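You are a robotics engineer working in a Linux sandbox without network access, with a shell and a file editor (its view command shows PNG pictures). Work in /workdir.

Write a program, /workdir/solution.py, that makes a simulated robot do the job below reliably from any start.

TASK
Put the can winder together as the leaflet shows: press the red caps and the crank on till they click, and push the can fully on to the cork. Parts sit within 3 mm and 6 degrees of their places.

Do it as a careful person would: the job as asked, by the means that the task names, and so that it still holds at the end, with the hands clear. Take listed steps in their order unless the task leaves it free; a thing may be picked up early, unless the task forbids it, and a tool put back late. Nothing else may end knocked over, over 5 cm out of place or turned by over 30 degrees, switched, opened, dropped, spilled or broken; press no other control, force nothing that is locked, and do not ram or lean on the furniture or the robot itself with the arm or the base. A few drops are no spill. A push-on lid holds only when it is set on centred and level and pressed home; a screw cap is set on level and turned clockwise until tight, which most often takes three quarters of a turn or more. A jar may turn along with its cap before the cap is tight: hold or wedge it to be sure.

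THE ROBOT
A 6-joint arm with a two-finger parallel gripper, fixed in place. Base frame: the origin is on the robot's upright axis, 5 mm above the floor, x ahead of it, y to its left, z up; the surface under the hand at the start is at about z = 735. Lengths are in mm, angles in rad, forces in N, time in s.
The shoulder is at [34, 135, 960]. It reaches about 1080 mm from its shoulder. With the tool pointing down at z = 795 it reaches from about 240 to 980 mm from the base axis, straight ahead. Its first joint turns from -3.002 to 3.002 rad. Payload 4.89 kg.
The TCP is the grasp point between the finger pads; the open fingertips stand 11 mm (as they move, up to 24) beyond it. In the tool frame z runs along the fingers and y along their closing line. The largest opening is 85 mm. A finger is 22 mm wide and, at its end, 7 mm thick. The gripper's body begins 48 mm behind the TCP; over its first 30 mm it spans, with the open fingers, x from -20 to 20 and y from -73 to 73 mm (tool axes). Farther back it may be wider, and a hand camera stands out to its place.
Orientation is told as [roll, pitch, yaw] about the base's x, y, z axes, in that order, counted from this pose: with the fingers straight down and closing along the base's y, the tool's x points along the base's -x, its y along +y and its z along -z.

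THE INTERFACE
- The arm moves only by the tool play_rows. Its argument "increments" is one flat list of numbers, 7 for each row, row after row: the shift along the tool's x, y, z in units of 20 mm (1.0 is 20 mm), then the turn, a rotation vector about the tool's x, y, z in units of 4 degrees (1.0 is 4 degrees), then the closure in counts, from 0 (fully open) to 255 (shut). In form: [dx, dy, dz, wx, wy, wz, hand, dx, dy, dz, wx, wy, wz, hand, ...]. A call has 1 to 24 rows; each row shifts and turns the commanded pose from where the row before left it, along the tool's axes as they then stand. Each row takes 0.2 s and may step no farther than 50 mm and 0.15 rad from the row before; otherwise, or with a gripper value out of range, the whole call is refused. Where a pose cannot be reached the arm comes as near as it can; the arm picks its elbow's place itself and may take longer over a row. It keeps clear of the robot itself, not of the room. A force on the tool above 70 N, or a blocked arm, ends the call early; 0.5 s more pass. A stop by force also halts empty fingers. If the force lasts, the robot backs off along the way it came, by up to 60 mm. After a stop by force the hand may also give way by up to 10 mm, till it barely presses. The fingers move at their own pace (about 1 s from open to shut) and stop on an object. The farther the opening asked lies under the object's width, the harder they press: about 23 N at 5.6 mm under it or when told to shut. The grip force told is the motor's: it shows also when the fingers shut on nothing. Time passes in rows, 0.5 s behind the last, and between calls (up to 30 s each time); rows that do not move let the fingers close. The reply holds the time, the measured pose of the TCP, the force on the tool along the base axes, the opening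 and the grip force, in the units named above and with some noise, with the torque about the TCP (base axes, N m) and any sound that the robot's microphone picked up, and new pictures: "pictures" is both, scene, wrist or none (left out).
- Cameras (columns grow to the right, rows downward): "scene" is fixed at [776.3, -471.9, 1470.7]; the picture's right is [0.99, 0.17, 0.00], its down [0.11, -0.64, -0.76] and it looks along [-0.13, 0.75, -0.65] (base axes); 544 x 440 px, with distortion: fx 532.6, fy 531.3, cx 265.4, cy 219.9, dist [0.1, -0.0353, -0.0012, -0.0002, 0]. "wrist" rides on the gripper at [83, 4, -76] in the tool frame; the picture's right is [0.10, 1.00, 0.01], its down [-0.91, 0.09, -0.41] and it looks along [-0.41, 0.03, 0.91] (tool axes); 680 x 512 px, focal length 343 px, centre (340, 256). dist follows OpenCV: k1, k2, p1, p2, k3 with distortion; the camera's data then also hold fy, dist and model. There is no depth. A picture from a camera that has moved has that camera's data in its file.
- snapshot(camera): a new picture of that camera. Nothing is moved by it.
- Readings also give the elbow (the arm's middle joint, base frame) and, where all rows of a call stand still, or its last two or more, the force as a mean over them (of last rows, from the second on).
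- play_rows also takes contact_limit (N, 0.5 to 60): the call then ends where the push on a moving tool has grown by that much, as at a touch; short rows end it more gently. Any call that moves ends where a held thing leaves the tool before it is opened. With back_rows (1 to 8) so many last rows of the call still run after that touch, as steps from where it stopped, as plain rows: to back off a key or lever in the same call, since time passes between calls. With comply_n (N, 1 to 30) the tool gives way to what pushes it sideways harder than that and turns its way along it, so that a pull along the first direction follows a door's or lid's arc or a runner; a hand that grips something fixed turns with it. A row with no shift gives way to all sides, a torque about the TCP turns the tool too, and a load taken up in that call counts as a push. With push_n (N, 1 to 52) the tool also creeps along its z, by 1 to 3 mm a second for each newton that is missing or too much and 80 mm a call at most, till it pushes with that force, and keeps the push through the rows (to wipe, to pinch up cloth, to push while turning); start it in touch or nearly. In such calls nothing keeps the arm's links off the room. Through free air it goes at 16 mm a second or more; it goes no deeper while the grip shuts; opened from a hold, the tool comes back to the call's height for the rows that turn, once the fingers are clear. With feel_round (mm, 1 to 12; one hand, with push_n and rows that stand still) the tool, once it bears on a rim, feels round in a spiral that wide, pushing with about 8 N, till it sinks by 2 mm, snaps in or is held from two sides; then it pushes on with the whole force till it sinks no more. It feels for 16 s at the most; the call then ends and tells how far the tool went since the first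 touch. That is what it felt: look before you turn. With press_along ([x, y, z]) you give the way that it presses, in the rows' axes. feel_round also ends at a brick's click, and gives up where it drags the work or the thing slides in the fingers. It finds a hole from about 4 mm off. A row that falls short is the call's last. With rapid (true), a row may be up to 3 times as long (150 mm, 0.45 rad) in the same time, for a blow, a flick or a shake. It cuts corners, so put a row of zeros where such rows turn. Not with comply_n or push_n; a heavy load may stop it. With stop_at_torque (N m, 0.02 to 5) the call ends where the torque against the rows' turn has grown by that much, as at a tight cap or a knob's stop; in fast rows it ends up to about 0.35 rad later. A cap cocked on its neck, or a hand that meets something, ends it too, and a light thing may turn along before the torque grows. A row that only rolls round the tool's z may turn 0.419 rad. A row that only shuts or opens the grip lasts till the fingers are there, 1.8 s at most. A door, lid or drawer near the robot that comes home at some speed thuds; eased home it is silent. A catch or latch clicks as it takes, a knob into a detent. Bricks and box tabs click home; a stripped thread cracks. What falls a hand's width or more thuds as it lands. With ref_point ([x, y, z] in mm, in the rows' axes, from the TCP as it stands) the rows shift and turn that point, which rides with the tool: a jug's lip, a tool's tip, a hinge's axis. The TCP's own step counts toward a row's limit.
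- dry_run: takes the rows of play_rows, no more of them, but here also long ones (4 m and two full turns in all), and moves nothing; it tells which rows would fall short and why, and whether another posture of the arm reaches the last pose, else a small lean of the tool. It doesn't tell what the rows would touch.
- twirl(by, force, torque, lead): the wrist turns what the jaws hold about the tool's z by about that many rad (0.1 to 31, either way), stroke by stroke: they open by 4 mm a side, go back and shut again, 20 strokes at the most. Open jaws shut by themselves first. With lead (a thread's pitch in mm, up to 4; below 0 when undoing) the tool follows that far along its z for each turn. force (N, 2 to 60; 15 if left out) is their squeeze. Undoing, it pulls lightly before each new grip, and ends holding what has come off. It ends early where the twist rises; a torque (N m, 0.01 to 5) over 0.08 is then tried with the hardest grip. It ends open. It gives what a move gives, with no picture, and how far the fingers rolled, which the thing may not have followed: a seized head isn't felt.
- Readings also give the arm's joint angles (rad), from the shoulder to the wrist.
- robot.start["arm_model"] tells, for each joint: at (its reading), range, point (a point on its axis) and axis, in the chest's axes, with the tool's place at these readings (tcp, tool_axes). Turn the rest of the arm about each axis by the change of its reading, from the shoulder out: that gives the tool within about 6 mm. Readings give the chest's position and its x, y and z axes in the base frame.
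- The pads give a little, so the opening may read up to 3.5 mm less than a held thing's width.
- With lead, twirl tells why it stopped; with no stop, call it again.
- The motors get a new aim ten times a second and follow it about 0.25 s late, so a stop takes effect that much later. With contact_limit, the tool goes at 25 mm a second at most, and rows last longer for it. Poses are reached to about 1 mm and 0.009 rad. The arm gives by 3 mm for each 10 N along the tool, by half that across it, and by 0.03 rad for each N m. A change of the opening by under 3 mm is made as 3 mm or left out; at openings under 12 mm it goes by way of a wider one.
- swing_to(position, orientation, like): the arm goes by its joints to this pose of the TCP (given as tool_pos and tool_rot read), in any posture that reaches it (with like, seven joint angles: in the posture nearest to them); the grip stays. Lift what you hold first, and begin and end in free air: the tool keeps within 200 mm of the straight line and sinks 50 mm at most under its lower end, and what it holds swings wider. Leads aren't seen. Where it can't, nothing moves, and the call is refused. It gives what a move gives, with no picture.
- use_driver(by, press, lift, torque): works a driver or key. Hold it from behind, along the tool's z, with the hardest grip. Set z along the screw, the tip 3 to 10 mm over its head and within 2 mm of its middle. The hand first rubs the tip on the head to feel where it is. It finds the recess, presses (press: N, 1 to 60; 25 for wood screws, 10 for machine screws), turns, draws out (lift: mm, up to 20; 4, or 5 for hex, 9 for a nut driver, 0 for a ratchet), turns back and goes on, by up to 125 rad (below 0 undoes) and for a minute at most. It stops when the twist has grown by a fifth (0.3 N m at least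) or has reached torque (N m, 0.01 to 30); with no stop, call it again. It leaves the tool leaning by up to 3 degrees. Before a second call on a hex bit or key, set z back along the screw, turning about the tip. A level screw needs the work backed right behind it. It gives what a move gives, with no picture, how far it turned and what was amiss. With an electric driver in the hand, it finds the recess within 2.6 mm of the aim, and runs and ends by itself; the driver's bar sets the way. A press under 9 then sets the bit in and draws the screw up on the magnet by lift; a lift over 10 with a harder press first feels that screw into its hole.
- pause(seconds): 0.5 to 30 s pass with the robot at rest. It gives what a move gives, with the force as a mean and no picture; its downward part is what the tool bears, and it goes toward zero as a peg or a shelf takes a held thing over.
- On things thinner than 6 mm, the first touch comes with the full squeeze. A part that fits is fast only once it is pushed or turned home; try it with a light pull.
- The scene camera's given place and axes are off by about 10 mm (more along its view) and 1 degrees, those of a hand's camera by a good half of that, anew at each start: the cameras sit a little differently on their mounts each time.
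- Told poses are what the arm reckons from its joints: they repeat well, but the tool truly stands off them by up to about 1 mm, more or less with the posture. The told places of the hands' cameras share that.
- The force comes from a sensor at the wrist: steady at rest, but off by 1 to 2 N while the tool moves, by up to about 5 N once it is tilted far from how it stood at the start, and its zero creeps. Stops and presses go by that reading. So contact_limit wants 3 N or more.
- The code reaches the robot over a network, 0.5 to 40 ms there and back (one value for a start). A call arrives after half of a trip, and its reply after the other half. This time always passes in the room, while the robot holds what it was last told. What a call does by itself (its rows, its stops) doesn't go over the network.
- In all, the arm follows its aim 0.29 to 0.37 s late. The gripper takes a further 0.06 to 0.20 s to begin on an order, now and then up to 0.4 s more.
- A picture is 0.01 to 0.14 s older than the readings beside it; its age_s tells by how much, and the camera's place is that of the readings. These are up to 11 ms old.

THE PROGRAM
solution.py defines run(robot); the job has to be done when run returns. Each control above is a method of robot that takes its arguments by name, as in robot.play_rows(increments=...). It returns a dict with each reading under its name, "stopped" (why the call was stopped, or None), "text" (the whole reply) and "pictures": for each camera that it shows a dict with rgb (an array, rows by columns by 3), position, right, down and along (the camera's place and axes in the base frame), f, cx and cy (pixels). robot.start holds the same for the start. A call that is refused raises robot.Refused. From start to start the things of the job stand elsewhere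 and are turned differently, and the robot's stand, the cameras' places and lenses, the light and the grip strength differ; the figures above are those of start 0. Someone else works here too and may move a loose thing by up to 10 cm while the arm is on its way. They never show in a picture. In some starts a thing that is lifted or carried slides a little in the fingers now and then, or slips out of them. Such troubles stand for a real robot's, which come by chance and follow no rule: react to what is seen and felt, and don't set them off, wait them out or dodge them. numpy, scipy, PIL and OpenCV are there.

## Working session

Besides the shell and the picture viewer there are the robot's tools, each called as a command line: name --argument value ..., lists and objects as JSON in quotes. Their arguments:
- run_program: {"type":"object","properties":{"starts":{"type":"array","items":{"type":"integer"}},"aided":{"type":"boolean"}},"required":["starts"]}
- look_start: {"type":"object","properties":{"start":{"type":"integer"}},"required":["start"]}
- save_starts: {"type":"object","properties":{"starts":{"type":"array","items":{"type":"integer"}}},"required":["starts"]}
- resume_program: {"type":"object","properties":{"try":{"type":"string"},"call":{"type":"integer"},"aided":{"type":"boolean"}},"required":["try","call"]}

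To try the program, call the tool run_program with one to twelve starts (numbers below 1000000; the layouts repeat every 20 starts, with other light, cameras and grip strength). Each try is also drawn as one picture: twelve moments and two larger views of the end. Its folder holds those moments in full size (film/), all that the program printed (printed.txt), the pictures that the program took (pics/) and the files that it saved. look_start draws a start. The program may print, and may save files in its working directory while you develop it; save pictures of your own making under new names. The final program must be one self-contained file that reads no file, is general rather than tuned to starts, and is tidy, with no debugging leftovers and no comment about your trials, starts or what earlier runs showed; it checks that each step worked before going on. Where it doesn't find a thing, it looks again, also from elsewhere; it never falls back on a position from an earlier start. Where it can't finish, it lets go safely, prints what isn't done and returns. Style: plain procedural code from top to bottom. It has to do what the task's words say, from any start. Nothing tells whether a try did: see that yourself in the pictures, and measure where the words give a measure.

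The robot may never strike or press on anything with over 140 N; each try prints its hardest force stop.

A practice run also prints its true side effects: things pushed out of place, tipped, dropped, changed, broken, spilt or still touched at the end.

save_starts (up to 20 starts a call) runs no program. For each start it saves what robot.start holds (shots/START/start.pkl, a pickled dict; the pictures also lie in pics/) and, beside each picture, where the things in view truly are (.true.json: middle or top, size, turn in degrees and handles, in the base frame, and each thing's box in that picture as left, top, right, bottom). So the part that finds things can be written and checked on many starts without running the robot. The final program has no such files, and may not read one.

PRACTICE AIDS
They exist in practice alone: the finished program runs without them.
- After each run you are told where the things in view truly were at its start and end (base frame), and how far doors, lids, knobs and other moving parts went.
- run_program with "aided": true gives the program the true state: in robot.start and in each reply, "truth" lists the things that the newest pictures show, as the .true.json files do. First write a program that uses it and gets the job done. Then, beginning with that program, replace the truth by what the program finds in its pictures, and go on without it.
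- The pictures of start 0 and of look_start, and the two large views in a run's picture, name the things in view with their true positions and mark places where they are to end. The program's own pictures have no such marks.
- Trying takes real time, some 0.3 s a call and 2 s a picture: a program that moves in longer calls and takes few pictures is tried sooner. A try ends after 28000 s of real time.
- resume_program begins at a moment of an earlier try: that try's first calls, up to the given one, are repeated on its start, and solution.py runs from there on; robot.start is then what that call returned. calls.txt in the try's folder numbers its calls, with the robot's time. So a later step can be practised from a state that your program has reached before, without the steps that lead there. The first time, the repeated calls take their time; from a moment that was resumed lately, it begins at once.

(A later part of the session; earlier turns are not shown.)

```bash
cd /workdir; sed -n 1,480p solution.py
```

```text
"""Puts the can winder together in the leaflet's order: posts, spindle, caps, crank, can, guide, spool.

Everything is found by fitting solid models to the hand camera's pictures. Lengths are in mm.
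"""

import itertools
from collections import namedtuple
from types import SimpleNamespace

import cv2
import numpy as np
from numpy.linalg import inv as inverse, norm
from scipy.optimize import least_squares
from scipy.spatial import ConvexHull, KDTree
from scipy.spatial.transform import Rotation


# ---------------------------------------------------------------- geometry

X, Y, Z = np.eye(3)
DEG = np.pi / 180


def unit(v):
    return v / (norm(v, axis=-1, keepdims=True) + 1e-12)


def pose(position=(0, 0, 0), axes=None):
    T = np.eye(4)
    T[:3, 3] = position
    if axes is not None:
        T[:3, :3] = axes
    return T


def turn(rotvec):
    return pose(axes=cv2.Rodrigues(np.asarray(rotvec, float))[0])


def apply(T, points):
    return np.asarray(points, float) @ T[:3, :3].T + T[:3, 3]


def shifted(T, by):
    return pose(T[:3, 3] + by, T[:3, :3])


def rotvec_of(T):
    return Rotation.from_matrix(T[:3, :3]).as_rotvec()


def angle_between(a, b):
    return np.arccos(np.clip(unit(a) @ unit(b), -1, 1))


def heading(v):
    return np.arctan2(v[1], v[0])


def grid(xs, ys):
    x, y = np.meshgrid(xs, ys)
    return np.dstack([x, y, np.zeros(x.shape)])


# ---------------------------------------------------------------- shapes
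# A shape is a union of convex solids, plus curves that show on their faces.


def block(xs, ys, zs):
    return np.array(list(itertools.product(xs, ys, zs)), float)


def bevelled(xs, ys, zs, bevel):
    spans = np.sort([xs, ys, zs])
    return np.vstack([block(*(spans + np.outer(1 - axis, (bevel, -bevel)))) for axis in (X, Y, Z)])


def circle(axis, along, radius, at=(0, 0, 0), sides=32):
    a = np.arange(sides)[:, None] * 2 * np.pi / sides
    return at + axis * along + radius * (np.roll(axis, 1) * np.cos(a) + np.roll(axis, 2) * np.sin(a))


def lathe(axis, profile, at=(0, 0, 0), sides=32):
    return np.vstack([circle(axis, along, radius, at, sides) for along, radius in profile])


def rectangle(centre, size):
    return centre + np.array([[-1, -1, 0], [1, -1, 0], [1, 1, 0], [-1, 1, 0]]) * [*size, 0] / 2


def outside(planes, points):
    """About how far the points lie outside a convex solid."""
    return (points @ planes[:, :3].T + planes[:, 3]).max(-1)


def make_shape(solids, curves=(), spacing=2.0):
    """Gives a shape's face planes, points along its edges and points all over its skin."""
    hulls = [ConvexHull(corners) for corners in solids]
    planes = [np.unique(hull.equations.round(6), axis=0) for hull in hulls]
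    edges, skin = [], []
    for k, hull in enumerate(hulls):
        normals = hull.equations[:, :3]
        for i, triangle in enumerate(hull.simplices):
            corners = hull.points[triangle]
            n = int(np.ptp(corners, axis=0).max() / spacing) + 1
            skin.append(np.array([[a, b, n - a - b] for a in range(n + 1) for b in range(n + 1 - a)]) @ corners / n)
            for opposite, j in enumerate(hull.neighbors[i]):
                if i < j and normals[i] @ normals[j] < 0.9999:
                    a, b = np.delete(corners, opposite, axis=0)
                    edges.append((a, b, normals[i], normals[j], normals[i] @ normals[j] < 0.5, k))
    for loop, normal in curves:
        for a, b in zip(loop, np.roll(loop, 1, axis=0)):
            facing = unit((a + b) / 2 - loop.mean(0)) if normal is None else normal
            edges.append((a, b, facing, facing, True, None))
    samples = []
    for a, b, first, second, sharp, owner in edges:
        length = norm(b - a)
        n = max(1, round(length / spacing))
        points = a + (np.arange(n)[:, None] + 0.5) / n * (b - a)
        for k, solid in enumerate(planes):
            if owner not in (k, None):
                points = points[outside(solid, points) > 0.05]
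        samples += [[*p, *unit(b - a), *first, *second, sharp, min(1, length / n / spacing)] for p in points]
    samples, skin = np.array(samples), np.vstack(skin)
    skin = skin[np.unique(np.round(skin / (2.5 * spacing)), axis=0, return_index=True)[1]]
    corners = np.vstack(solids)
    low, high = corners.min(0), corners.max(0)
    return dict(solids=solids, planes=planes, corners=corners, low=low, high=high, middle=(low + high) / 2,
                radius=norm(high - low) / 2, skin=skin, spacing=spacing, points=samples[:, :3],
                tangents=samples[:, 3:6], first=samples[:, 6:9], second=samples[:, 9:12], sharp=samples[:, 12] > 0,
                weights=samples[:, 13])


# ---------------------------------------------------------------- the kit
# Nominal sizes; the kit at hand is measured and they are scaled to it. The base's frame has x along the
# spindle toward the can and z = 0 on the work board. A part's frame is parallel to it once the part is mounted.

SLAB_TOP, SOCKET_FLOOR, BOARD_THICKNESS = 30, 12, 9
POST_SOCKETS, GUIDE_SOCKET, SPOOL_PIN = ((-95, -40), (-5, -40)), (10, 46), (75, 42)
POST_HEIGHT, SLOT_FLOOR, SHAFT_RADIUS, CAP_SKIRT, CAP_TOP, PIN_TOP = 107.5, 87.7, 5, 9.9, 16.9, 80.5
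COLLAR_FACE, SLEEVE_MIDDLE, SLEEVE_RADIUS, CORK_START, CORK_END = 17.7, 82, 9.9, 152.2, 221.8
CAN_MOUTH, CRANK_THROW = 153.9, 45
BASE_ON_BOARD, SPINDLE_CRADLE, CAN_CRADLE = (10, 10, 0), (-376.5, -90.5, 25), (249, -85, 25)


def kit_shapes(scale):
    knob, eyelet = (0, 0, -CRANK_THROW), (0, 0, 81.8)
    prongs = [np.vstack([block((-10, 10), (k * 5.4, k * 22), (SLOT_FLOOR, POST_HEIGHT - 2.7)),
                         block((-8.5, 8.5), (k * 6.9, k * 20.5), (POST_HEIGHT,))]) for k in (-1, 1)]
    walls = [block(xs, (k * inner, k * 25.4), (0, CAP_SKIRT)) for k in (-1, 1)
             for xs, inner in (((-13.4, -10.4), 12.8), ((-10.4, 10.4), 22.4), ((10.4, 13.4), 12.8))]
    sockets = [rectangle((*at, SLAB_TOP), (20.7, 44.7)) for at in POST_SOCKETS]
    sockets.append(rectangle((*GUIDE_SOCKET, SLAB_TOP), (28.6, 18.7)))
    forks = [block((x - 4, x + 4), ys, (-25, top)) + SPINDLE_CRADLE
             for x in (37, 133) for ys, top in (((-17, -5.5), 4), ((-5.5, 5.5), -5.5), ((5.5, 17), 4))]
    rails = [block((-20, 20), (k * 17, k * 25), (-25, -18)) + CAN_CRADLE for k in (-1, 1)]
    designs = {
        "base": ([block((-120, 120), (-80, 80), (6.2, SLAB_TOP)),
                  lathe(Z, [(SLAB_TOP, 5), (PIN_TOP - 2, 5), (PIN_TOP, 3.5)], (*SPOOL_PIN, 0), 16)],
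                 [(loop, Z) for loop in sockets], 3),
        "board": ([block((-400, 400), (-140, 140), (-BOARD_THICKNESS, 0))], [], 8),
        "cradles": (forks + rails, [], 2),
        "post": ([np.vstack([block((-7.5, 7.5), (-19.5, 19.5), (0,)), block((-10, 10), (-22, 22), (3, SLOT_FLOOR))])]
                 + prongs, [], 2),
        "spindle": ([lathe(X, [(0, 3.5), (1.5, SHAFT_RADIUS), (CORK_START, SHAFT_RADIUS)], sides=16),
                     lathe(X, [(COLLAR_FACE, 8.8), (22.3, 8.8)], sides=20),
                     lathe(X, [(49, 8.4), (50.5, SLEEVE_RADIUS), (113.5, SLEEVE_RADIUS), (115, 8.4)], sides=20),
                     lathe(X, [(CORK_START, 19.5), (154.2, 21.5), (215.3, 21.5), (CORK_END, 17.3)])], [], 2),
        "cap": ([bevelled((-13.4, 13.4), (-25.4, 25.4), (CAP_SKIRT, CAP_TOP), 0.7),
                 block((-9, 9), (-4.6, 4.6), (2, CAP_SKIRT))] + walls, [(rectangle(Z * CAP_TOP, (25.6, 49.4)), Z)], 2),
        "crank": ([lathe(X, [(0, 12), (-19.5, 12)], sides=24),
                   np.vstack([block((-10, -19.2), (-11.6, 11.6), (-7,)),
                              lathe(X, [(-10, 11.6), (-19.2, 11.6)], knob, 24)]),
                   lathe(X, [(-19.2, 8.3), (-25.2, 12.1), (-48.6, 12.1), (-51.2, 9.3)], knob, 24)],
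                  [(circle(X, 0, 5.8, sides=16), X), (circle(X, -19.5, 5.8, sides=16), -X)], 2),
        "can": ([lathe(X, [(0, 25), (69.3, 25), (72, 23.2)])],
                [(circle(X, 6.5, 25.05), None), (circle(X, 0, 21.8), -X)], 2),
        "guide": ([np.vstack([block((-11.5, 11.5), (-6.4, 6.4), (0,)), block((-13.8, 13.8), (-8.7, 8.7), (3, 69.7))]),
                   lathe(Y, [(-1, 8.8), (0, 9.4), (1, 8.8)], eyelet, 20)],
                  [(circle(Y, k, 6.7, eyelet, 20), k * Y) for k in (-1, 1)], 2),
        "spool": ([lathe(Z, [(0, 25.4), (0.6, 26), (59, 26), (59.6, 25.4)])],
                  [(circle(Z, 59.6, 6, sides=16), Z), (circle(Z, 0, 6, sides=16), -Z)], 2),
    }
    shapes = {name: make_shape([s * scale for s in solids], [(c * scale, n) for c, n in curves], spacing)
              for name, (solids, curves, spacing) in designs.items()}
    sheet = np.vstack([block((-210, 210), (0, 1), (0,)), block((-210, 210), (147, 148), (265,))])
    shapes["leaflet"] = make_shape([sheet, block((-210, 210), (0, 190), (0, 2))], spacing=5)
    return shapes


# For each kind of part: the directions that point up when it rests (the likeliest first), the middle of
# the piece whose colour gives it away, and the axis and order of its symmetry.
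KINDS = {
    "spindle": dict(ups=[(0.07, 0, 1)], marker=(186, 0, 0), axis=X, order=24),
    "can": dict(ups=[Z, X, -X], marker=(36, 0, 0), axis=X, order=24),
    "guide": dict(ups=[Z, Y, X], marker=(0, 0, 35), axis=Z, order=2),
    "cap": dict(ups=[Z, -Z, X, Y], marker=(0, 0, 10), axis=Z, order=2),
    "crank": dict(ups=[Y, -Y, (-1, 0, 0.22), (1, 0, -0.6), X, Z], marker=(-36, 0, -CRANK_THROW), axis=X, order=1),
    "spool": dict(ups=[Z, X], marker=(0, 0, 30), axis=Z, order=24),
    "post": dict(ups=[Z, X, Y, -Z], marker=(0, 0, 50), axis=Z, order=2),
}


# ---------------------------------------------------------------- fitting shapes to pictures
# A view is a picture with its camera's pose. A body is a pair (shape, 4x4 matrix with the scale in it).


def project(view, points):
    """Pixels of points that are given in the camera's frame."""
    return points[..., :2] / np.maximum(points[..., 2:], 1) * view["f"] + view["centre"]


def pixels(view, points):
    return project(view, apply(inverse(view["camera"]), points))


def sample(image, uv):
    uv = uv.astype(np.float32)
    return cv2.remap(image, uv[..., 0], uv[..., 1], cv2.INTER_LINEAR, borderMode=cv2.BORDER_REPLICATE)


def in_sight(view, uv):
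    """Which pixels are in the picture and not behind the hand."""
    height, width = view["clear"].shape
    u, v = np.clip(uv[..., 0], 0, width - 1), np.clip(uv[..., 1], 0, height - 1)
    return view["clear"][v.round().astype(int), u.round().astype(int)]


def novelty(view, uv):
    """How much an edge at these pixels counts: little where it is marked as that of another thing."""
    return sample(view["novelty"], uv) if "novelty" in view else np.ones(uv.shape[:2])


def hidden(shape, eye, points, grow):
    """Which points lie behind the shape as seen from the eye, all in the shape's frame."""
    behind = np.zeros(len(points), bool)
    sight, middle = points - eye, shape["middle"] - eye
    nearest = sight * np.clip(sight @ middle / (sight ** 2).sum(1), 0, 1)[:, None]
    near = ((nearest - middle) ** 2).sum(1) < (shape["radius"] + abs(grow)) ** 2
    for planes in shape["planes"] if near.any() else ():
        start = planes[:, :3] @ eye + planes[:, 3] - grow
        rate = sight[near] @ planes[:, :3].T
        rate[abs(rate) < 1e-9] = 1e-9
        crossing = -start / rate
        enters = np.where(rate < 0, crossing, 0).max(1, initial=0)
        leaves = np.where(rate > 0, crossing, 1).min(1, initial=1)
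        behind[near] |= enters < leaves
    return behind


def visible_edges(shape, to_camera, view, others, anywhere=False):
    """Indices of the shape's edge points that the view shows, and which of them are on the outline."""
    eye = inverse(to_camera)[:3, 3]
    sight = eye - shape["points"]
    first, second = (sight * shape["first"]).sum(1) > 0, (sight * shape["second"]).sum(1) > 0
    seen = apply(to_camera, shape["points"])
    drawn = ((first != second) | (shape["sharp"] & first)) & (seen[:, 2] > 15)
    drawn &= abs((unit(sight) * shape["tangents"]).sum(1)) < 0.97
    chosen = np.flatnonzero(drawn & (anywhere | in_sight(view, project(view, seen))))
    chosen = chosen[~hidden(shape, eye, shape["points"][chosen], -0.1)]
    for other, placed in others:
        to_other = inverse(placed) @ view["camera"]
        chosen = chosen[~hidden(other, to_other[:3, 3], apply(to_other, seen[chosen] * 0.985), 0.5)]
    return chosen, (first != second)[chosen]


def with_known_edges(view, known):
    """The view with the edges of the known bodies marked."""
    marks = np.ones(view["clear"].shape, np.float32)
    for body in known:
        shape, to_camera = body[0], inverse(view["camera"]) @ body[1]
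        chosen, _ = visible_edges(shape, to_camera, view, [other for other in known if other is not body])
        ends = shape["points"][chosen, None] + shape["tangents"][chosen, None] * [[-0.5], [0.5]] * shape["spacing"]
        cv2.polylines(marks, list(project(view, apply(to_camera, ends)).round().astype(np.int32)), False, 0.1, 3)
    return dict(view, novelty=marks)


def find_edges(view, uv, normal, reach):
    """Offset along each normal to the likeliest colour edge, and that edge's strength."""
    steps = np.arange(-np.ceil(reach) - 2, np.ceil(reach) + 3)
    along = normal[:, None, ::-1] * [-1, 1]
    line = uv[:, None] + steps[None, :, None] * normal[:, None]
    profiles = np.array([sum(sample(layer["tones"], line + k * along) for k in (-2.4, -1.2, 0, 1.2, 2.4)) / 5
                         for layer in view.get("layers", [view])])
    slope = norm(profiles[:, :, 2:] - profiles[:, :, :-2], axis=3).min(0)
    left, middle, right = slope[:, :-2], slope[:, 1:-1], slope[:, 2:]
    merit = (middle >= left) * (middle > right) * middle / (middle + 25) * np.exp(-(steps[2:-2] / reach) ** 2)
    best = np.arange(len(uv)), merit.argmax(1)
    left, middle, right = left[best], middle[best], right[best]
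    fraction = np.clip(0.5 * (right - left) / np.maximum(2 * middle - left - right, 1e-6), -0.5, 0.5)
    return steps[2:-2][best[1]] + fraction, middle * (merit[best] > 0)


def match_edges(shape, to_camera, view, others, reach):
    chosen, outline = visible_edges(shape, to_camera, view, others)
    if len(chosen) < 5:
        return None
    points = shape["points"][chosen]
    uv = project(view, apply(to_camera, points))
    ahead = project(view, apply(to_camera, points + shape["tangents"][chosen] * 0.5))
    normal = unit(ahead - uv)[:, ::-1] * [-1, 1]
    offset, strength = find_edges(view, uv, normal, reach)
    found = uv + normal * offset[:, None]
    return dict(view=view, points=points, normal=normal, found=found, clarity=strength ** 2 / (strength ** 2 + 8 ** 2),
                outline=outline, weights=shape["weights"][chosen] * novelty(view, found[None])[0])


def refine(shape, views, placing, spread, reaches, others=()):
    """Finds the parameters x for which placing(x, view) lays the shape's edges on those of the pictures.

    x is expected near zero, within spread. Also gives the share of the edges that are matched."""
    spread = np.asarray(spread, float)
    x = np.zeros(len(spread))
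    for reach in reaches:
        matches = [match_edges(shape, placing(x, view), view, others, reach) for view in views]
        matches = [m for m in matches if m]
        if not matches:
            return x, 0.0

        def misses(x):
            gaps = [project(m["view"], apply(placing(x, m["view"]), m["points"])) - m["found"] for m in matches]
            return (np.vstack(gaps) * normal).sum(1)

        normal, clarity, outline, weights = (np.concatenate([m[key] for m in matches])
                                             for key in ("normal", "clarity", "outline", "weights"))
        miss = misses(x)
        J = np.array([(misses(x + step) - miss) / 1e-5 for step in np.eye(len(x)) * 1e-5]).T
        for width in (reach, reach / 2, reach / 4, reach / 4):
            w = 0.2 * weights * clarity / (1 + (miss / width) ** 2) ** 2
            step = -np.linalg.solve(J.T @ (J * w[:, None]) + np.diag(spread ** -2), J.T @ (w * miss) + x / spread ** 2)
            x, miss = x + step, miss + J @ step
    counts = weights * np.where(outline, 1, 0.3)
    return x, (counts * clarity * np.exp(-(miss / 1.2) ** 2)).sum() / (counts.sum() + 2)


def nudged(T, x, about):
    """T shifted by x[:3] and turned by x[3:6] about a point."""
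    return pose(about + x[:3]) @ turn(x[3:6]) @ pose(-about) @ T


def scaling(factor):
    return np.diag([factor, factor, factor, 1.0])


def fit_pose(shape, T, views, spread, reaches=(6, 4, 2.5, 2), others=(), axes=np.eye(4)):
    """The pose near T that fits the views best, and how well. The spread holds along and about the given axes."""
    middle, frame = apply(T, shape["middle"]), np.kron(np.eye(2), axes[:3, :3])
    x, quality = refine(shape, views, lambda x, view: inverse(view["camera"]) @ nudged(T, frame @ x, middle),
                        spread, reaches, others)
    return nudged(T, frame @ x, middle), quality


def edge_maps(view, shrink):
    """For eight directions, how clearly an edge runs through or near each pixel of the shrunken picture."""
    if ("edges", shrink) not in view and "layers" in view:
        view["edges", shrink] = np.min([edge_maps(layer, shrink) for layer in view["layers"]], axis=0)
    if ("edges", shrink) not in view:
        small = cv2.resize(view["tones"], None, fx=1 / shrink, fy=1 / shrink, interpolation=cv2.INTER_AREA)
        du, dv = (cv2.Sobel(small, -1, *order, scale=0.25) for order in ((1, 0), (0, 1)))
        uu, vv, uv = (du * du).sum(2), (dv * dv).sum(2), (du * dv).sum(2)
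        direction, clarity = 0.5 * np.arctan2(2 * uv, uu - vv), (uu + vv) / (uu + vv + 22 ** 2)
        maps = [clarity * np.cos(direction - k * np.pi / 8) ** 10 for k in range(8)]
        maps = [cv2.GaussianBlur(cv2.dilate(m, np.ones((3, 3))), (0, 0), 1.0) for m in maps]
        view["edges", shrink] = np.array(maps, np.float16)
    return view["edges", shrink]


def rate_shifts(shape, T, shifts, views, others=(), tint=None):
    """For each shift of the pose T, how well the shape's edges, and its colour if given, agree with the views."""
    total, weight = np.zeros(len(shifts)), np.full(len(shifts), 10.0)
    for view in views:
        to_camera = inverse(view["camera"]) @ T
        chosen, outline = visible_edges(shape, to_camera, view, others, anywhere=True)
        if len(chosen) < 5:
            continue
        length = np.cumsum(shape["weights"][chosen] * np.where(outline, 1, 0.5))
        picks = np.searchsorted(length, np.linspace(0, length[-1], 60, endpoint=False))
        chosen, outline = chosen[picks], outline[picks]
        points = apply(to_camera, shape["points"][chosen])
        along, outward = (project(view, points + 0.2 * v[chosen] @ to_camera[:3, :3].T) - project(view, points)
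                          for v in (shape["tangents"], shape["first"] + shape["second"]))
        normal = unit(along)[:, ::-1] * [-1, 1]
        normal *= np.where((normal * outward).sum(1) < 0, -1, 1)[:, None]
        uv = project(view, points + (shifts @ view["camera"][:3, :3])[:, None])
        shrink = int(2 ** np.clip(np.round(np.log2(1.3 * view["f"] / points[:, 2].mean())), 0, 2))
        maps = edge_maps(view, shrink)
        u, v = np.clip((uv + 0.5) // shrink, 0, np.array(maps.shape[:0:-1]) - 1).astype(int).transpose(2, 0, 1)
        merit = maps[np.round(heading(normal.T) * 8 / np.pi).astype(int) % 8, v, u] * novelty(view, uv)
        if tint is not None:
            within, without = (sample(tint(view), uv + side * 3 * shrink * normal) for side in (-1, 1))
            merit = merit * (0.3 + 0.7 * within) + 0.5 * (within - outline * without)
        seen = in_sight(view, uv)
        total, weight = total + (merit * seen).sum(1), weight + seen.sum(1)
    return total / weight


def best_placings(shape, poses, radius, views, others=(), tint=None, keep=1, axes=np.eye(4)):
    """Slides each pose over a disc in the x-y plane of the axes; gives the best few outcomes."""
    shifts = grid(*[np.arange(-radius, radius + 1, 4)] * 2).reshape(-1, 3)
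    shifts = shifts[norm(shifts, axis=1) <= radius + 2] @ axes[:3, :3].T
    outcomes = []
    for T in poses:
        merit = rate_shifts(shape, T, shifts, views, others, tint)
        outcomes.append((merit.max(), shifted(T, shifts[merit.argmax()])))
    return [T for _, T in sorted(outcomes, key=lambda outcome: -outcome[0])[:keep]]


# ---------------------------------------------------------------- the arm and what is in its way

TOOL_DOWN = pose(axes=np.diag([-1.0, 1.0, -1.0]))
FULL_OPENING = 85
SAG = 25  # room left under a carried part, in case it slides down between the pads


def arm_sizes(start):
    model = start["arm_model"]
    points, axes = np.array(model["point"]), np.array(model["axis"])
    across = axes[1]
    links = [norm(np.cross(points[b] - points[a], across)) for a, b in ((1, 3), (3, 4))]
    return SimpleNamespace(origin=points[0] + start["chest position"], links=links, length=sum(links),
                           offset=(points[5] - points[0]) @ across, wrist=abs((points[6] - points[5]) @ axes[5]),
                           tool=(np.array(model["tcp"]) - points[5]) @ axes[6], roll=model["range"][6][1])


def arm_posture(job, position, pointing):
    """For a tool that points this way, the way from the shoulder to the wrist, and the direction of the last link."""
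    arm = job.arm
    wrist = position - arm.tool * pointing - arm.origin
    swing = heading(wrist) - np.arcsin(min(1, arm.offset / np.hypot(*wrist[:2])))
    across = np.array([-np.sin(swing), np.cos(swing), 0])
    link = unit(np.cross(pointing, across))
    return wrist - arm.wrist * link - arm.offset * across, link


def wrist_roll(job, T):
    link = arm_posture(job, T[:3, 3], T[:3, 2])[1]
    return np.arctan2(T[:3, 1] @ link, -T[:3, 0] @ link)


def spare_reach(job, T):
    return job.arm.length - norm(arm_posture(job, T[:3, 3], T[:3, 2])[0])


def elbow_room(job, T):
    """How much farther the elbow may lean back and to the right before it comes near the robot's own body."""
    span, (upper, lower) = arm_posture(job, T[:3, 3], T[:3, 2])[0], job.arm.links
    bend = np.arccos(np.clip((upper ** 2 + span @ span - lower ** 2) / (2 * upper * norm(span)), -1, 1))
    return 60 - upper * np.sin(max(0, bend - angle_between(span, Z))) * np.sin(heading(span))


def reachable(job, T):
    return (12 < spare_reach(job, T) < 0.72 * job.arm.length and norm(T[:2, 3] - job.arm.origin[:2]) > 250
            and elbow_room(job, T) > 0 and abs(wrist_roll(job, T)) < job.arm.roll - 0.15)


def within_reach(job, T):
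    """The pose, moved toward the robot if it is too far off, or away from it if it is too near."""
    inward = unit((job.arm.origin - T[:3, 3]) * [1, 1, 0])
    for _ in range(3):
        T = shifted(T, inward * (max(0, 10 - spare_reach(job, T)) + min(0, elbow_room(job, T))))
    return T


def straight_path(job, start, end, step=45):
    """Poses, one for each row, from start to end; the wrist turns the way that keeps it inside its range."""
    rolls = wrist_roll(job, start), wrist_roll(job, end)
    count = 1
    while True:
        path = [start]
        for t in np.arange(1, count) / count:
            between = start * (1 - t) + end * t
            position, pointing, roll = between[:3, 3], unit(between[:3, 2]), np.interp(t, (0, 1), rolls)
            link = arm_posture(job, position, pointing)[1]
            x = -np.cos(roll) * link - np.sin(roll) * np.cross(pointing, link)
            path.append(within_reach(job, pose(position, np.c_[x, np.cross(pointing, x), pointing])))
        path.append(end)
        steps = [inverse(a) @ b for a, b in zip(path, path[1:])]
        excess = max(max(norm(s[:3, 3]) / step, norm(rotvec_of(s)) / 0.14) for s in steps)
        if excess <= 1 or count > 150:
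            return path[1:]
```

```bash
cd /workdir; sed -n 480,1000p solution.py
```

```text
            return path[1:]
        count = max(count + 1, int(count * excess))


def fingertip(opening):
    """How far the fingertips stand beyond the TCP; they swing forward as they close."""
    return min(24.5, np.sqrt(57.2 ** 2 - (opening / 2 - 5) ** 2) - 32.2)


def hand_boxes(opening):
    """The hand as boxes (lowest corner, highest corner) in the tool's frame, the fingers first."""
    tip, gap = fingertip(opening), opening / 2
    boxes = []
    for half, inner, outer, back, front in ((11, gap, gap + 8, tip - 7, tip), (11, gap, gap + 15, tip - 38, tip - 7),
                                            (19, gap, gap + 23, tip - 50, tip - 38),
                                            (20, gap - 15, gap + 32, -80, min(tip - 50, -35))):
        boxes += [[(-half, inner, back), (half, outer, front)], [(-half, -outer, back), (half, -inner, front)]]
    boxes += [[(-20, -64, -105), (20, 64, -48)], [(-42, -42, -200), (42, 42, -76)],
              [(-66, -22, -120), (-30, 22, -55)], [(55, -27, -125), (116, 27, -62)],
              [(-65, -65, -310), (65, 65, -185)]]
    return np.array(boxes, float)


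def box_corners(boxes):
    picks = np.array(list(itertools.product((0, 1), repeat=3)))
    return boxes[:, picks, np.arange(3)]


def bodies(job, but=()):
    """Shape and pose of all things whose place is known."""
    return [(thing.shape, thing.pose) for thing in job.things
            if thing.pose is not None and thing is not job.held and not any(thing is other for other in but)]


def obstacles(job, but=()):
    return np.vstack([np.zeros((0, 3))] + [apply(T, shape["skin"]) for shape, T in bodies(job, but)])


def clearance(T, boxes, points, least=25):
    """Least distance, up to a given one, between the points and the boxes that ride with the pose T."""
    local = apply(inverse(T), points)
    local = local[((local > boxes[:, 0].min(0) - least) & (local < boxes[:, 1].max(0) + least)).all(1)]
    for low, high in boxes:
        beyond = np.maximum(low - local, local - high).clip(0)
        least = np.sqrt((beyond ** 2).sum(1).min(initial=least ** 2))
        if least == 0:
            break
    return least


def ground_height(job, points, rim=0):
    """Height of the work board or else of the table under the points."""
    local = apply(inverse(job.board), points)
    on_board = (abs(local[..., :2]) < job.shapes["board"]["high"][:2] + rim).all(-1)
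    return job.board[2, 3] - np.where(on_board, 0, BOARD_THICKNESS * job.scale)


def ground_clearance(job, T, boxes):
    corners = apply(T, box_corners(boxes))
    return (corners[..., 2] - ground_height(job, corners, rim=3)).min()


def read(job, reply):
    """Takes in a reply. A pop means that a clip has come undone."""
    job.reply, heard = reply, str(reply.get("heard"))
    job.tool = pose(reply["tool_pos"], Rotation.from_euler("xyz", reply["tool_rot"]).as_matrix()) @ TOOL_DOWN
    job.clicked |= "snap" in heard or "click" in heard
    for thing in job.things:
        if "pop" in heard and (thing.kind == "cap" or (thing.kind == "crank" and thing is job.held)):
            thing.home = False


def play(job, path, rest=0, pictures=None, **options):
    """Runs the tool's commanded pose along a path and lets it rest for some rows. Tells whether it went all the way."""
    poses = [job.aim] + path + [(path or [job.aim])[-1]] * rest
    steps = [inverse(a) @ b for a, b in zip(poses, poses[1:])]
    rows = np.array([[*step[:3, 3] / 20, *rotvec_of(step) / (4 * DEG), job.closure] for step in steps])
    for first in range(0, len(rows), 24):
        if pictures and first + 24 >= len(rows):
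            options["pictures"] = pictures
        try:
            read(job, job.robot.play_rows(increments=rows[first:first + 24].ravel().tolist(), **options))
        except job.robot.Refused:
            job.aim = poses[first]
            return False
        if job.reply["stopped"]:
            job.aim = job.tool
            return False
    job.aim = poses[-1]
    return True


def move(job, target, step=45, **options):
    return play(job, straight_path(job, job.aim, target, step), **options)


def trim_aim(job):
    """In free air the tool stands about where it is commanded; this keeps the reckoning of that pose true."""
    error = inverse(job.aim) @ job.tool
    distance, angle = norm(error[:3, 3]), norm(rotvec_of(error))
    share = 0.35 if distance < 1.5 and angle < 0.015 else 1
    job.aim = job.aim @ pose(share * error[:3, 3]) @ turn(share * rotvec_of(error))


def settle(job, target, point=(0, 0, 20)):
    """Moves to a nearby pose, until a point that rides with the tool is just where it should be.

    Tells whether the way was free; at a touch it goes back."""
    start = job.aim
    for _ in range(4):
        if norm(apply(job.tool, point) - apply(target, point)) < 0.5 and abs(job.tool - target)[:3, :3].max() < 0.01:
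            break
        if not move(job, target, step=5, rest=1, contact_limit=6):
            move(job, start, step=10, rest=1)
            return False
        trim_aim(job)
    return True


def path_through(job, corners, step=45):
    legs = [(a, b) for a, b in zip(corners, corners[1:]) if not np.allclose(a, b, atol=1e-3)]
    return [T for a, b in legs for T in straight_path(job, a, b, step)]


def part_boxes(part):
    return np.array([[solid.min(0), solid.max(0)] for solid in part.shape["solids"]])


def moving_boxes(job, opening, sags=(0, SAG)):
    """The hand and what it holds."""
    movers = [(np.eye(4), hand_boxes(opening))]
    if job.held is not None:
        movers += [(shifted(job.hold, job.down_at_grip * sag), part_boxes(job.held)) for sag in sags]
    return movers


def room_at(job, T, movers, points):
    """How much room the hand and its load have at the pose T."""
    return min(min(clearance(T @ place, boxes, points), ground_clearance(job, T @ place, boxes))
               for place, boxes in movers)


def intrusions(T, movers, points):
    """How deep each point near the hand and its load is inside a zone of 6 mm round them."""
    depths = []
    for place, boxes in movers:
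        local = apply(inverse(T @ place), points)
        local = local[((local > boxes[:, 0].min(0) - 6) & (local < boxes[:, 1].max(0) + 6)).all(1), None]
        depths.append(np.minimum(local - boxes[:, 0], boxes[:, 1] - local).min(2).max(1) + 6)
    return np.concatenate(depths).clip(0)


def way_out(job, T, movers, points):
    """The pose beside T, or T itself, from which the hand and its load can rise without catching under anything.

    Also tells whether that way is really clear."""
    def trial(shift, limit):
        aside = shifted(T, shift)
        shifts = [*np.linspace(0, shift, int(norm(shift) / 10) + 1), *(shift + np.outer(range(10, 220, 10), Z))]
        cost, deepest = 2 * norm(shift), []
        if shift.any() and not (reachable(job, aside) and inside_room(job, aside)):
            cost = np.inf
        for by in itertools.takewhile(lambda _: cost < limit, shifts):
            depths = intrusions(shifted(T, by), movers, points)
            cost += (depths ** 2).sum()
            deepest.append(depths.max(initial=0))
        return cost, aside, deepest

    best = trial(np.zeros(3), np.inf)
    for length, way in itertools.product((20, 45, 75, 110), circle(Z, 0, 1, sides=24)):
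        best = min(best, trial(way * length, best[0]), key=lambda outcome: outcome[0])
    _, aside, deepest = best
    return aside, max(deepest) <= max(7, deepest[0] + 1)


def plan_route(job, start, end, opening):
    """The lowest route, up, across and down, that keeps clear of things, or else the one that keeps clearest."""
    points, movers = obstacles(job), moving_boxes(job, opening)
    feet = [way_out(job, T, moving_boxes(job, opening, [0]), points)[0] for T in (start, end)]
    rooms = [room_at(job, T, movers, points) - 1 for T in feet]
    trials = []
    for height in max(start[2, 3], end[2, 3]) + np.arange(0, 260, 20):
        corners = [feet[0], *(within_reach(job, shifted(T, Z * (height - T[2, 3]))) for T in feet), feet[1]]
        shortfall = 0
        for T in path_through(job, corners, step=20):
            wanted = min([22] + [least + 0.5 * norm((T - foot)[:2, 3]) + 50 * abs(T - foot)[:3, :3].max()
                                 for foot, least in zip(feet, rooms)])
            shortfall += (max(0, wanted - room_at(job, T, movers, points)) / max(wanted, 8)) ** 4
        trials.append((shortfall, height, corners))
        if shortfall == 0:
            break
    return path_through(job, [start, *min(trials)[2], end])


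def travel(job, target, **options):
    opening = max(job.reply["grip_width"], FULL_OPENING * (1 - job.closure / 255))
    arrived = play(job, plan_route(job, job.aim, target, opening), rest=1, **options)
    trim_aim(job)
    return arrived


# ---------------------------------------------------------------- looking


def make_view(picture):
    axes = Rotation.from_matrix(np.array([picture["right"], picture["down"], picture["along"]]).T).as_matrix()
    rgb, f, centre = picture["rgb"], picture["f"], np.array([picture["cx"], picture["cy"]]) - 0.5
    if picture.get("dist") is not None:
        lens = np.array([[f, 0, centre[0]], [0, picture["fy"], centre[1]], [0, 0, 1]])
        plain = np.array([[f, 0, centre[0]], [0, f, centre[1]], [0, 0, 1]])
        rgb = cv2.undistort(rgb, lens, np.asarray(picture["dist"], float), None, plain)
    frame = np.zeros(rgb.shape[:2], bool)
    frame[5:-5, 5:-5] = True
    told = pose(picture["position"], axes)
    return dict(told=told, camera=told, f=f, centre=centre, frame=frame, clear=frame,
                tones=cv2.GaussianBlur(rgb.astype(np.float32), (0, 0), 0.7))


def correct_view(job, view, margin=3):
    """Applies the camera's calibration to a hand view and blanks out the fingers."""
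    view["camera"] = view["told"] @ job.camera_error
    clear = view["frame"].astype(np.uint8)
    for corners in box_corners(hand_boxes(view["opening"])[:8] + [[-margin], [margin]]):
        cv2.fillConvexPoly(clear, cv2.convexHull(pixels(view, apply(view["tool"], corners)).astype(np.int32)), 0)
    view["clear"] = clear > 0
    return view


def hand_view(job):
    """What the hand camera sees now."""
    if "wrist" not in (job.reply.get("pictures") or {}):
        play(job, [], rest=1, pictures="wrist")
    view = make_view(job.reply["pictures"]["wrist"])
    view.update(tool=job.tool, opening=job.reply["grip_width"])
    return correct_view(job, view)


def aimed_at(job, target, distance, bearing, dip):
    """The tool pose from which the hand camera looks at the target along a bearing, dipped below the level."""
    sight = job.mount[:3, :3] @ unit(Z - 0.15 * Y)
    T = turn(Z * bearing) @ turn(Y * (dip - np.arctan2(sight[2], -sight[0]))) @ TOOL_DOWN
    return shifted(T, target - apply(T, job.mount[:3, 3] + sight * distance))


def viewpoint(job, target, distance, bearing, dip, lowest=15, subject=None):
    """A free, reachable pose with an open line of sight to the target, as like the one asked for as may be."""
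    points = obstacles(job)
    changes = itertools.product((0, 30, 60, 110), np.arange(-165, 181, 15), np.arange(-40, 21, 10))
    for farther, swung, dipped in sorted(changes, key=lambda c: (c[0] / 40) ** 2 + (c[1] / 30) ** 2 + (c[2] / 12) ** 2):
        if not 20 * DEG <= dip + dipped * DEG <= 90 * DEG:
            continue
        T = aimed_at(job, target, distance + farther, bearing + swung * DEG, dip + dipped * DEG)
        boxes = hand_boxes(FULL_OPENING)
        if not (reachable(job, T) and inside_room(job, T) and ground_clearance(job, T, boxes) > lowest):
            continue
        eye = (T @ job.mount)[:3, 3]
        line = np.array([eye, target + unit(eye - target) * 40])
        lines = [(shape, apply(inverse(placed), line)) for shape, placed in bodies(job, but=[subject])]
        if subject is not None and any(hidden(shape, ends[0], ends[1:], 3)[0] for shape, ends in lines):
            continue
        if clearance(T, boxes, points) > 15:
            return T
    return None


def inside_room(job, T):
    """Whether the wrist stays over the work place, off the walls beside and behind it."""
    x, y, _ = apply(inverse(job.board) @ T, (0, 0, -job.arm.tool))
    return x > -500 and y < 270


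def look_at(job, target, distance, bearing, dip, **limits):
    """A list with one view of the target, or an empty one. The bearing is counted from the board's x axis."""
    T = viewpoint(job, target, distance, bearing * DEG + heading(job.board[:3, 0]), dip * DEG, **limits)
    if T is None:
        return []
    travel(job, T, pictures="wrist")
    return [hand_view(job)] if norm((job.tool - T)[:3, 3]) < 60 else []


# ---------------------------------------------------------------- finding the parts

SURE, PLAUSIBLE = 0.62, 0.42


def ramp(values, low, high):
    return np.clip((values - low) / (high - low), 0, 1)


def hues(tones):
    """Redness, yellowness and lightness, on scales that shading hardly shifts the first two along."""
    red, green, blue = np.moveaxis(np.log(tones + 8), -1, 0)
    return np.array([red - green, green - blue, green])


def tint_of(job, kind, view):
    """How much each pixel looks like a part of this kind, from 0 to 1."""
    if ("tint", kind) in view:
        return view["tint", kind]
    colour = hues(cv2.GaussianBlur(view["tones"], (0, 0), 1))
    red, yellow, light = colour - job.board_hues[:, None, None]
    fine = np.log(view["tones"][..., 1] + 8)
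    grain = cv2.medianBlur(cv2.blur(abs(fine - cv2.medianBlur(fine, 5)), (5, 5)), 5)
    grain /= np.median(grain) + 0.001
    warm = ramp(red, 0.15, 0.27) * ramp(red, 0.85, 0.7)
    off_table = norm((colour - job.table_hues[:, None, None]) * [[[1]], [[1]], [[0.25]]], axis=0)
    steel = ramp(red, 0.04, 0.1) * ramp(red, 0.4, 0.3) * ramp(yellow, 0.5, 0.38) * ramp(off_table, 0.04, 0.1)
    if kind == "cap":
        tint = ramp(red, 0.6, 0.8)
    elif kind == "guide":
        tint = ramp(yellow - red, 0.35, 0.55) * ramp(red, 0.1, 0)
    elif kind == "crank":
        black = ramp(red, 0.04, 0.1) * ramp(red, 0.35, 0.27) * ramp(light, 0.5, 0.2)
        tint = np.maximum(ramp(yellow - 0.4 * red, 0.42, 0.65) * ramp(red, 0, 0.1), 0.6 * black)
    elif kind == "post":
        tint = warm * ramp(job.table_hues[2] - colour[2], 0.1, 0.5)
        tint *= 0.2 + 0.8 * ramp(job.base_hues[2] - colour[2], 0.05, 0.35)
    elif kind == "can":
        tint = np.maximum(steel, ramp(red, 0.6, 0.8) * ramp(yellow, 0.6, 0.9)).clip(0.2)
    else:
        tint = warm * (0.3 + 0.7 * ramp(grain, 1.2, 2.5))
        if kind == "spindle":
            tint = np.maximum(tint, 0.6 * steel)
    view["tint", kind] = tint.astype(np.float32)
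    return view["tint", kind]


def surface_height(job, points):
    """Height of what a loose thing would lie on at these points: the base, the board or the table."""
    on_base = (abs(apply(inverse(job.base.pose), points)[..., :2]) < job.base.shape["high"][:2]).all(-1)
    return ground_height(job, points) + on_base * SLAB_TOP * job.scale


def uprighted(T, up, about):
    """T tipped about a point so that its direction `up` points straight up."""
    now = T[:3, :3] @ unit(np.array(up, float))
    axis = np.cross(now, Z) if now[2] > -0.9999 else X
    return nudged(T, np.r_[0, 0, 0, unit(axis) * angle_between(now, Z)], about)


def resting_pose(job, part, up, yaw=0.0):
    """The part at rest on the plane z = 0, its marker over the origin."""
    T = turn(Z * yaw) @ uprighted(np.eye(4), up, np.zeros(3))
    x, y, _ = apply(T, np.array(KINDS[part.kind]["marker"]) * job.scale)
    return shifted(T, (-x, -y, -apply(T, part.shape["corners"])[:, 2].min()))


def turnings(job, part, up, step=7):
    """All the ways round that the part can rest with that side up, its rim a step apart."""
    kind = KINDS[part.kind]
    span = 2 * np.pi / (kind["order"] if abs(unit(np.array(up)) @ kind["axis"]) > 0.999 else 1)
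    radius = np.hypot(*apply(resting_pose(job, part, up), part.shape["corners"])[:, :2].T).max()
    return [resting_pose(job, part, up, yaw) for yaw in np.arange(0, span, step / radius)]


def likely_spots(job, part, up, views, near, radius):
    """Spots on the surface over which the views agree on seeing the part's colour: vote and spot, the best first."""
    cells = apply(job.board, grid(np.arange(-600, 680, 6), np.arange(-420, 380, 6)))
    cells[..., 2] = surface_height(job, cells)
    marker = apply(resting_pose(job, part, up), np.array(KINDS[part.kind]["marker"]) * job.scale)
    votes, counts = 0, 0.7
    for view in views:
        free = np.ones(view["clear"].shape, np.float32)
        for shape, T in bodies(job, but=[part, job.base, job.work_board]):
            for corners in shape["solids"]:
                if apply(inverse(view["camera"]) @ T, corners)[:, 2].min() > 10:
                    cv2.fillConvexPoly(free, cv2.convexHull(pixels(view, apply(T, corners)).astype(np.int32)), 0)
        uv = pixels(view, cells + marker)
        seen = in_sight(view, uv) * sample(free, uv)
        votes, counts = votes + seen * sample(tint_of(job, part.kind, view), uv), counts + seen
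    on_base = cells[..., 2] > job.board[2, 3] + 1
    votes = (votes / counts * np.where(on_base, 0.7, 1)).astype(np.float32)
    votes = cv2.GaussianBlur(votes, (0, 0), 1.5) - 0.8 * cv2.GaussianBlur(votes, (0, 0), 7)
    peaks = (votes == cv2.dilate(votes, np.ones((7, 7)))) & (votes > 0.08) & ~under_leaflet(job, cells)
    peaks &= norm((cells - near)[..., :2], axis=2) < radius
    return sorted(zip(votes[peaks], cells[peaks]), key=lambda entry: -entry[0])


def under_leaflet(job, points):
    local, shape = apply(inverse(job.leaflet.pose), points)[..., :2], job.leaflet.shape
    return ((local > shape["low"][:2] + 10) & (local < shape["high"][:2] - 10)).all(-1)


def overlaps(job, part, T):
    """Whether the part at this pose would be inside another thing, or behind the leaflet."""
    points = apply(T, part.shape["middle"] + 0.8 * (part.shape["skin"][::3] - part.shape["middle"]))
    if under_leaflet(job, points.mean(0)):
        return True
    for shape, placed in bodies(job, but=[part]):
        local = apply(inverse(placed), points)
        if norm(local - shape["middle"], axis=1).min() < shape["radius"]:
            if np.any([outside(planes, local) < 0 for planes in shape["planes"]], axis=0).mean() > 0.2:
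                return True
    return False


def colour_share(job, part, T, views):
    """How much of the part, if it were at this pose, would have the right colour."""
    points = apply(T, part.shape["skin"][::4])
    values = []
    for view in views:
        uv = pixels(view, points)
        values.extend(sample(tint_of(job, part.kind, view), uv[None])[0][in_sight(view, uv)])
    return np.sum(values) / (len(values) + 1)


def fit_loose(job, part, T, views):
    """Fits a loose part near the pose T. Gives how sure the fit is, and the pose.

    A sure fit is seen in two views, has the part's colour and isn't sunk into the ground."""
    others = bodies(job, but=[part, job.work_board])
    T, _ = fit_pose(part.shape, T, views, (8, 8, 4, 0.1, 0.1, 0.2), (7, 5, 4), others)
    T, quality = fit_pose(part.shape, T, views, (4, 4, 3, 0.1, 0.1, 0.1), (4, 3, 2), others)
    if overlaps(job, part, T) and not any(is_on(job, step, part, T) for step in open_steps(job, part.kind)):
        return 0.0, T
    corners = apply(T, part.shape["corners"])
    quality *= ramp(len(showing(views, apply(T, part.shape["middle"]))), -1.5, 2)
    quality *= ramp((ground_height(job, corners, rim=-3) - corners[:, 2]).max(), 14, 4)
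    return quality * ramp(colour_share(job, part, T, views), -0.1, 0.35), T


def improved(job, part, quality, T, views):
    """Tilts and shifts a fitted part about, for as long as that leads to a better fit."""
    steps = np.diag([8, 8, 8, *[min(0.3, 10 / part.shape["radius"])] * 3])
    for _ in range(5):
        sizes = (1, -1) if quality > SURE else (1, -1, 2, -2)
        fits = [fit_loose(job, part, T @ nudged(np.eye(4), size * step, part.shape["middle"]), views)
                for size in sizes for step in steps]
        best = max(fits, key=lambda fit: fit[0])
        if best[0] < quality + 0.02:
            break
        quality, T = best
    return quality, T


def band_lightness(job, T, views):
    """How light the can's wall is next to its mouth, if it is at this pose; there it has a black band."""
    ring = circle(X, 3.2, 25) * job.scale
    values = []
    for view in views:
        facing = (unit(apply(inverse(T), view["camera"][:3, 3]) - ring) * unit(ring * [0, 1, 1])).sum(1) > 0.3
        uv = pixels(view, apply(T, ring))
        values.extend(sample(view["tones"], uv[None])[0, facing & in_sight(view, uv), 1])
    return np.mean(values or [255])


def merit_of_way_round(job, part, quality, T, views):
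    """The can's ends differ by its band. A post or the guide is hardly head first in the surface."""
    if part.kind == "can":
        return -band_lightness(job, T, views)
    head = apply(T, 0.92 * part.shape["high"] * Z)
    return quality - 0.2 * (part.kind in ("post", "guide") and head[2] < surface_height(job, head) - 5)


def settled(job, part, quality, T, views):
    """Decides which way round a found part is, and levels its pose if it lies flat."""
    shape, kind = part.shape, KINDS[part.kind]
    flips = [nudged(np.eye(4), np.r_[0, 0, 0, np.roll(kind["axis"], 1) * np.pi], about)
             for about in (shape["middle"], np.array(kind["marker"]) * job.scale)]
    fits = [(quality, T)] + [fit_loose(job, part, T @ flip, views) for flip in flips]
    quality, T = max(fits, key=lambda fit: merit_of_way_round(job, part, *fit, views))
    if part.kind == "spool" and T[2, 2] < 0:
        T = T @ nudged(np.eye(4), np.r_[0, 0, 0, X * np.pi], shape["middle"])
    if kind["order"] > 2:
        side = np.roll(kind["axis"], 2 if kind["axis"] is X else 1)
        upward = T[2, :3]
        T = T @ turn(kind["axis"] * np.arctan2(upward @ np.cross(kind["axis"], side), upward @ side))
    up = max((X, Y, Z, -X, -Y, -Z), key=lambda axis: T[2, :3] @ axis)
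    if angle_between(T[2, :3], up) < (2 if part.kind == "spindle" else 5) * DEG:
        T, _ = fit_pose(shape, uprighted(T, up, apply(T, shape["middle"])), views, (3, 3, 3, 1e-4, 1e-4, 0.05),
                        (3, 2), bodies(job, but=[part, job.work_board]))
    return quality, T


def showing(views, point):
    """The views that have the point in sight, the nearest first."""
    return sorted((view for view in views if in_sight(view, pixels(view, point))),
                  key=lambda view: norm(view["camera"][:3, 3] - point))


# Each of the four ways to search yields sets of poses at which the part may be, the likeliest set first,
# each with how far off it may be.


def perched_trials(job, part, views, near, radius, depth):
    """The part fallen on to its seat, or caught just above it."""
    changes = [nudged(np.eye(4), np.r_[0, 0, height, by], part.shape["middle"])
               for height in range(0, 36, 7) for by in block((0,), (-10, 0, 10), range(-20, 21, 10)) * DEG]
    for step in open_steps(job, part.kind):
        yield [seat_of(job, step) @ change for change in changes], 15 + 0.7 * part.shape["radius"]


def resting_trials(job, part, views, near, radius, depth):
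    """The part in its cradle, or flat on the surface where its colour shows."""
    kind = KINDS[part.kind]
    cradle = {"spindle": SPINDLE_CRADLE, "can": np.subtract(CAN_CRADLE, kind["marker"])}.get(part.kind)
    if cradle is not None:
        yield [job.board @ pose(np.array(cradle) * job.scale)], 20
    spots = [(rank + order, spot, up) for order, up in enumerate(kind["ups"])
             for rank, (_, spot) in enumerate(likely_spots(job, part, up, views, near, radius)[:depth])]
    for _, spot, up in sorted(spots, key=lambda entry: entry[0]):
        slack = 0.75 * part.shape["radius"] if part.kind in ("post", "guide") and up[2] == 0 else 20
        yield [shifted(T, spot) for T in turnings(job, part, up)], slack


def leaning_trials(job, part, views, near, radius, depth):
    """The part propped up at any slant where its colour shows."""
    ups, spots = [], []
    for up in unit(block(*[np.linspace(-1, 1, 12)] * 3)):
        twins = [T[:3, :3] @ up for T in equals(part, np.eye(4))]
        if not ups or np.inner(ups, twins).max() < np.cos(16 * DEG):
            ups.append(up)
    voted = [entry for up in KINDS[part.kind]["ups"] for entry in likely_spots(job, part, up, views, near, radius)]
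    for _, spot in sorted(voted, key=lambda entry: -entry[0])[:depth]:
        if all(norm((spot - other)[:2]) > 35 for other in spots):
            spots.append(spot)
            for floor in np.unique([ground_height(job, spot), spot[2]]):
                yield [shifted(T, (*spot[:2], floor)) for up in ups for T in turnings(job, part, up, 10)], 40


def combing_trials(job, part, views, near, radius, depth):
```

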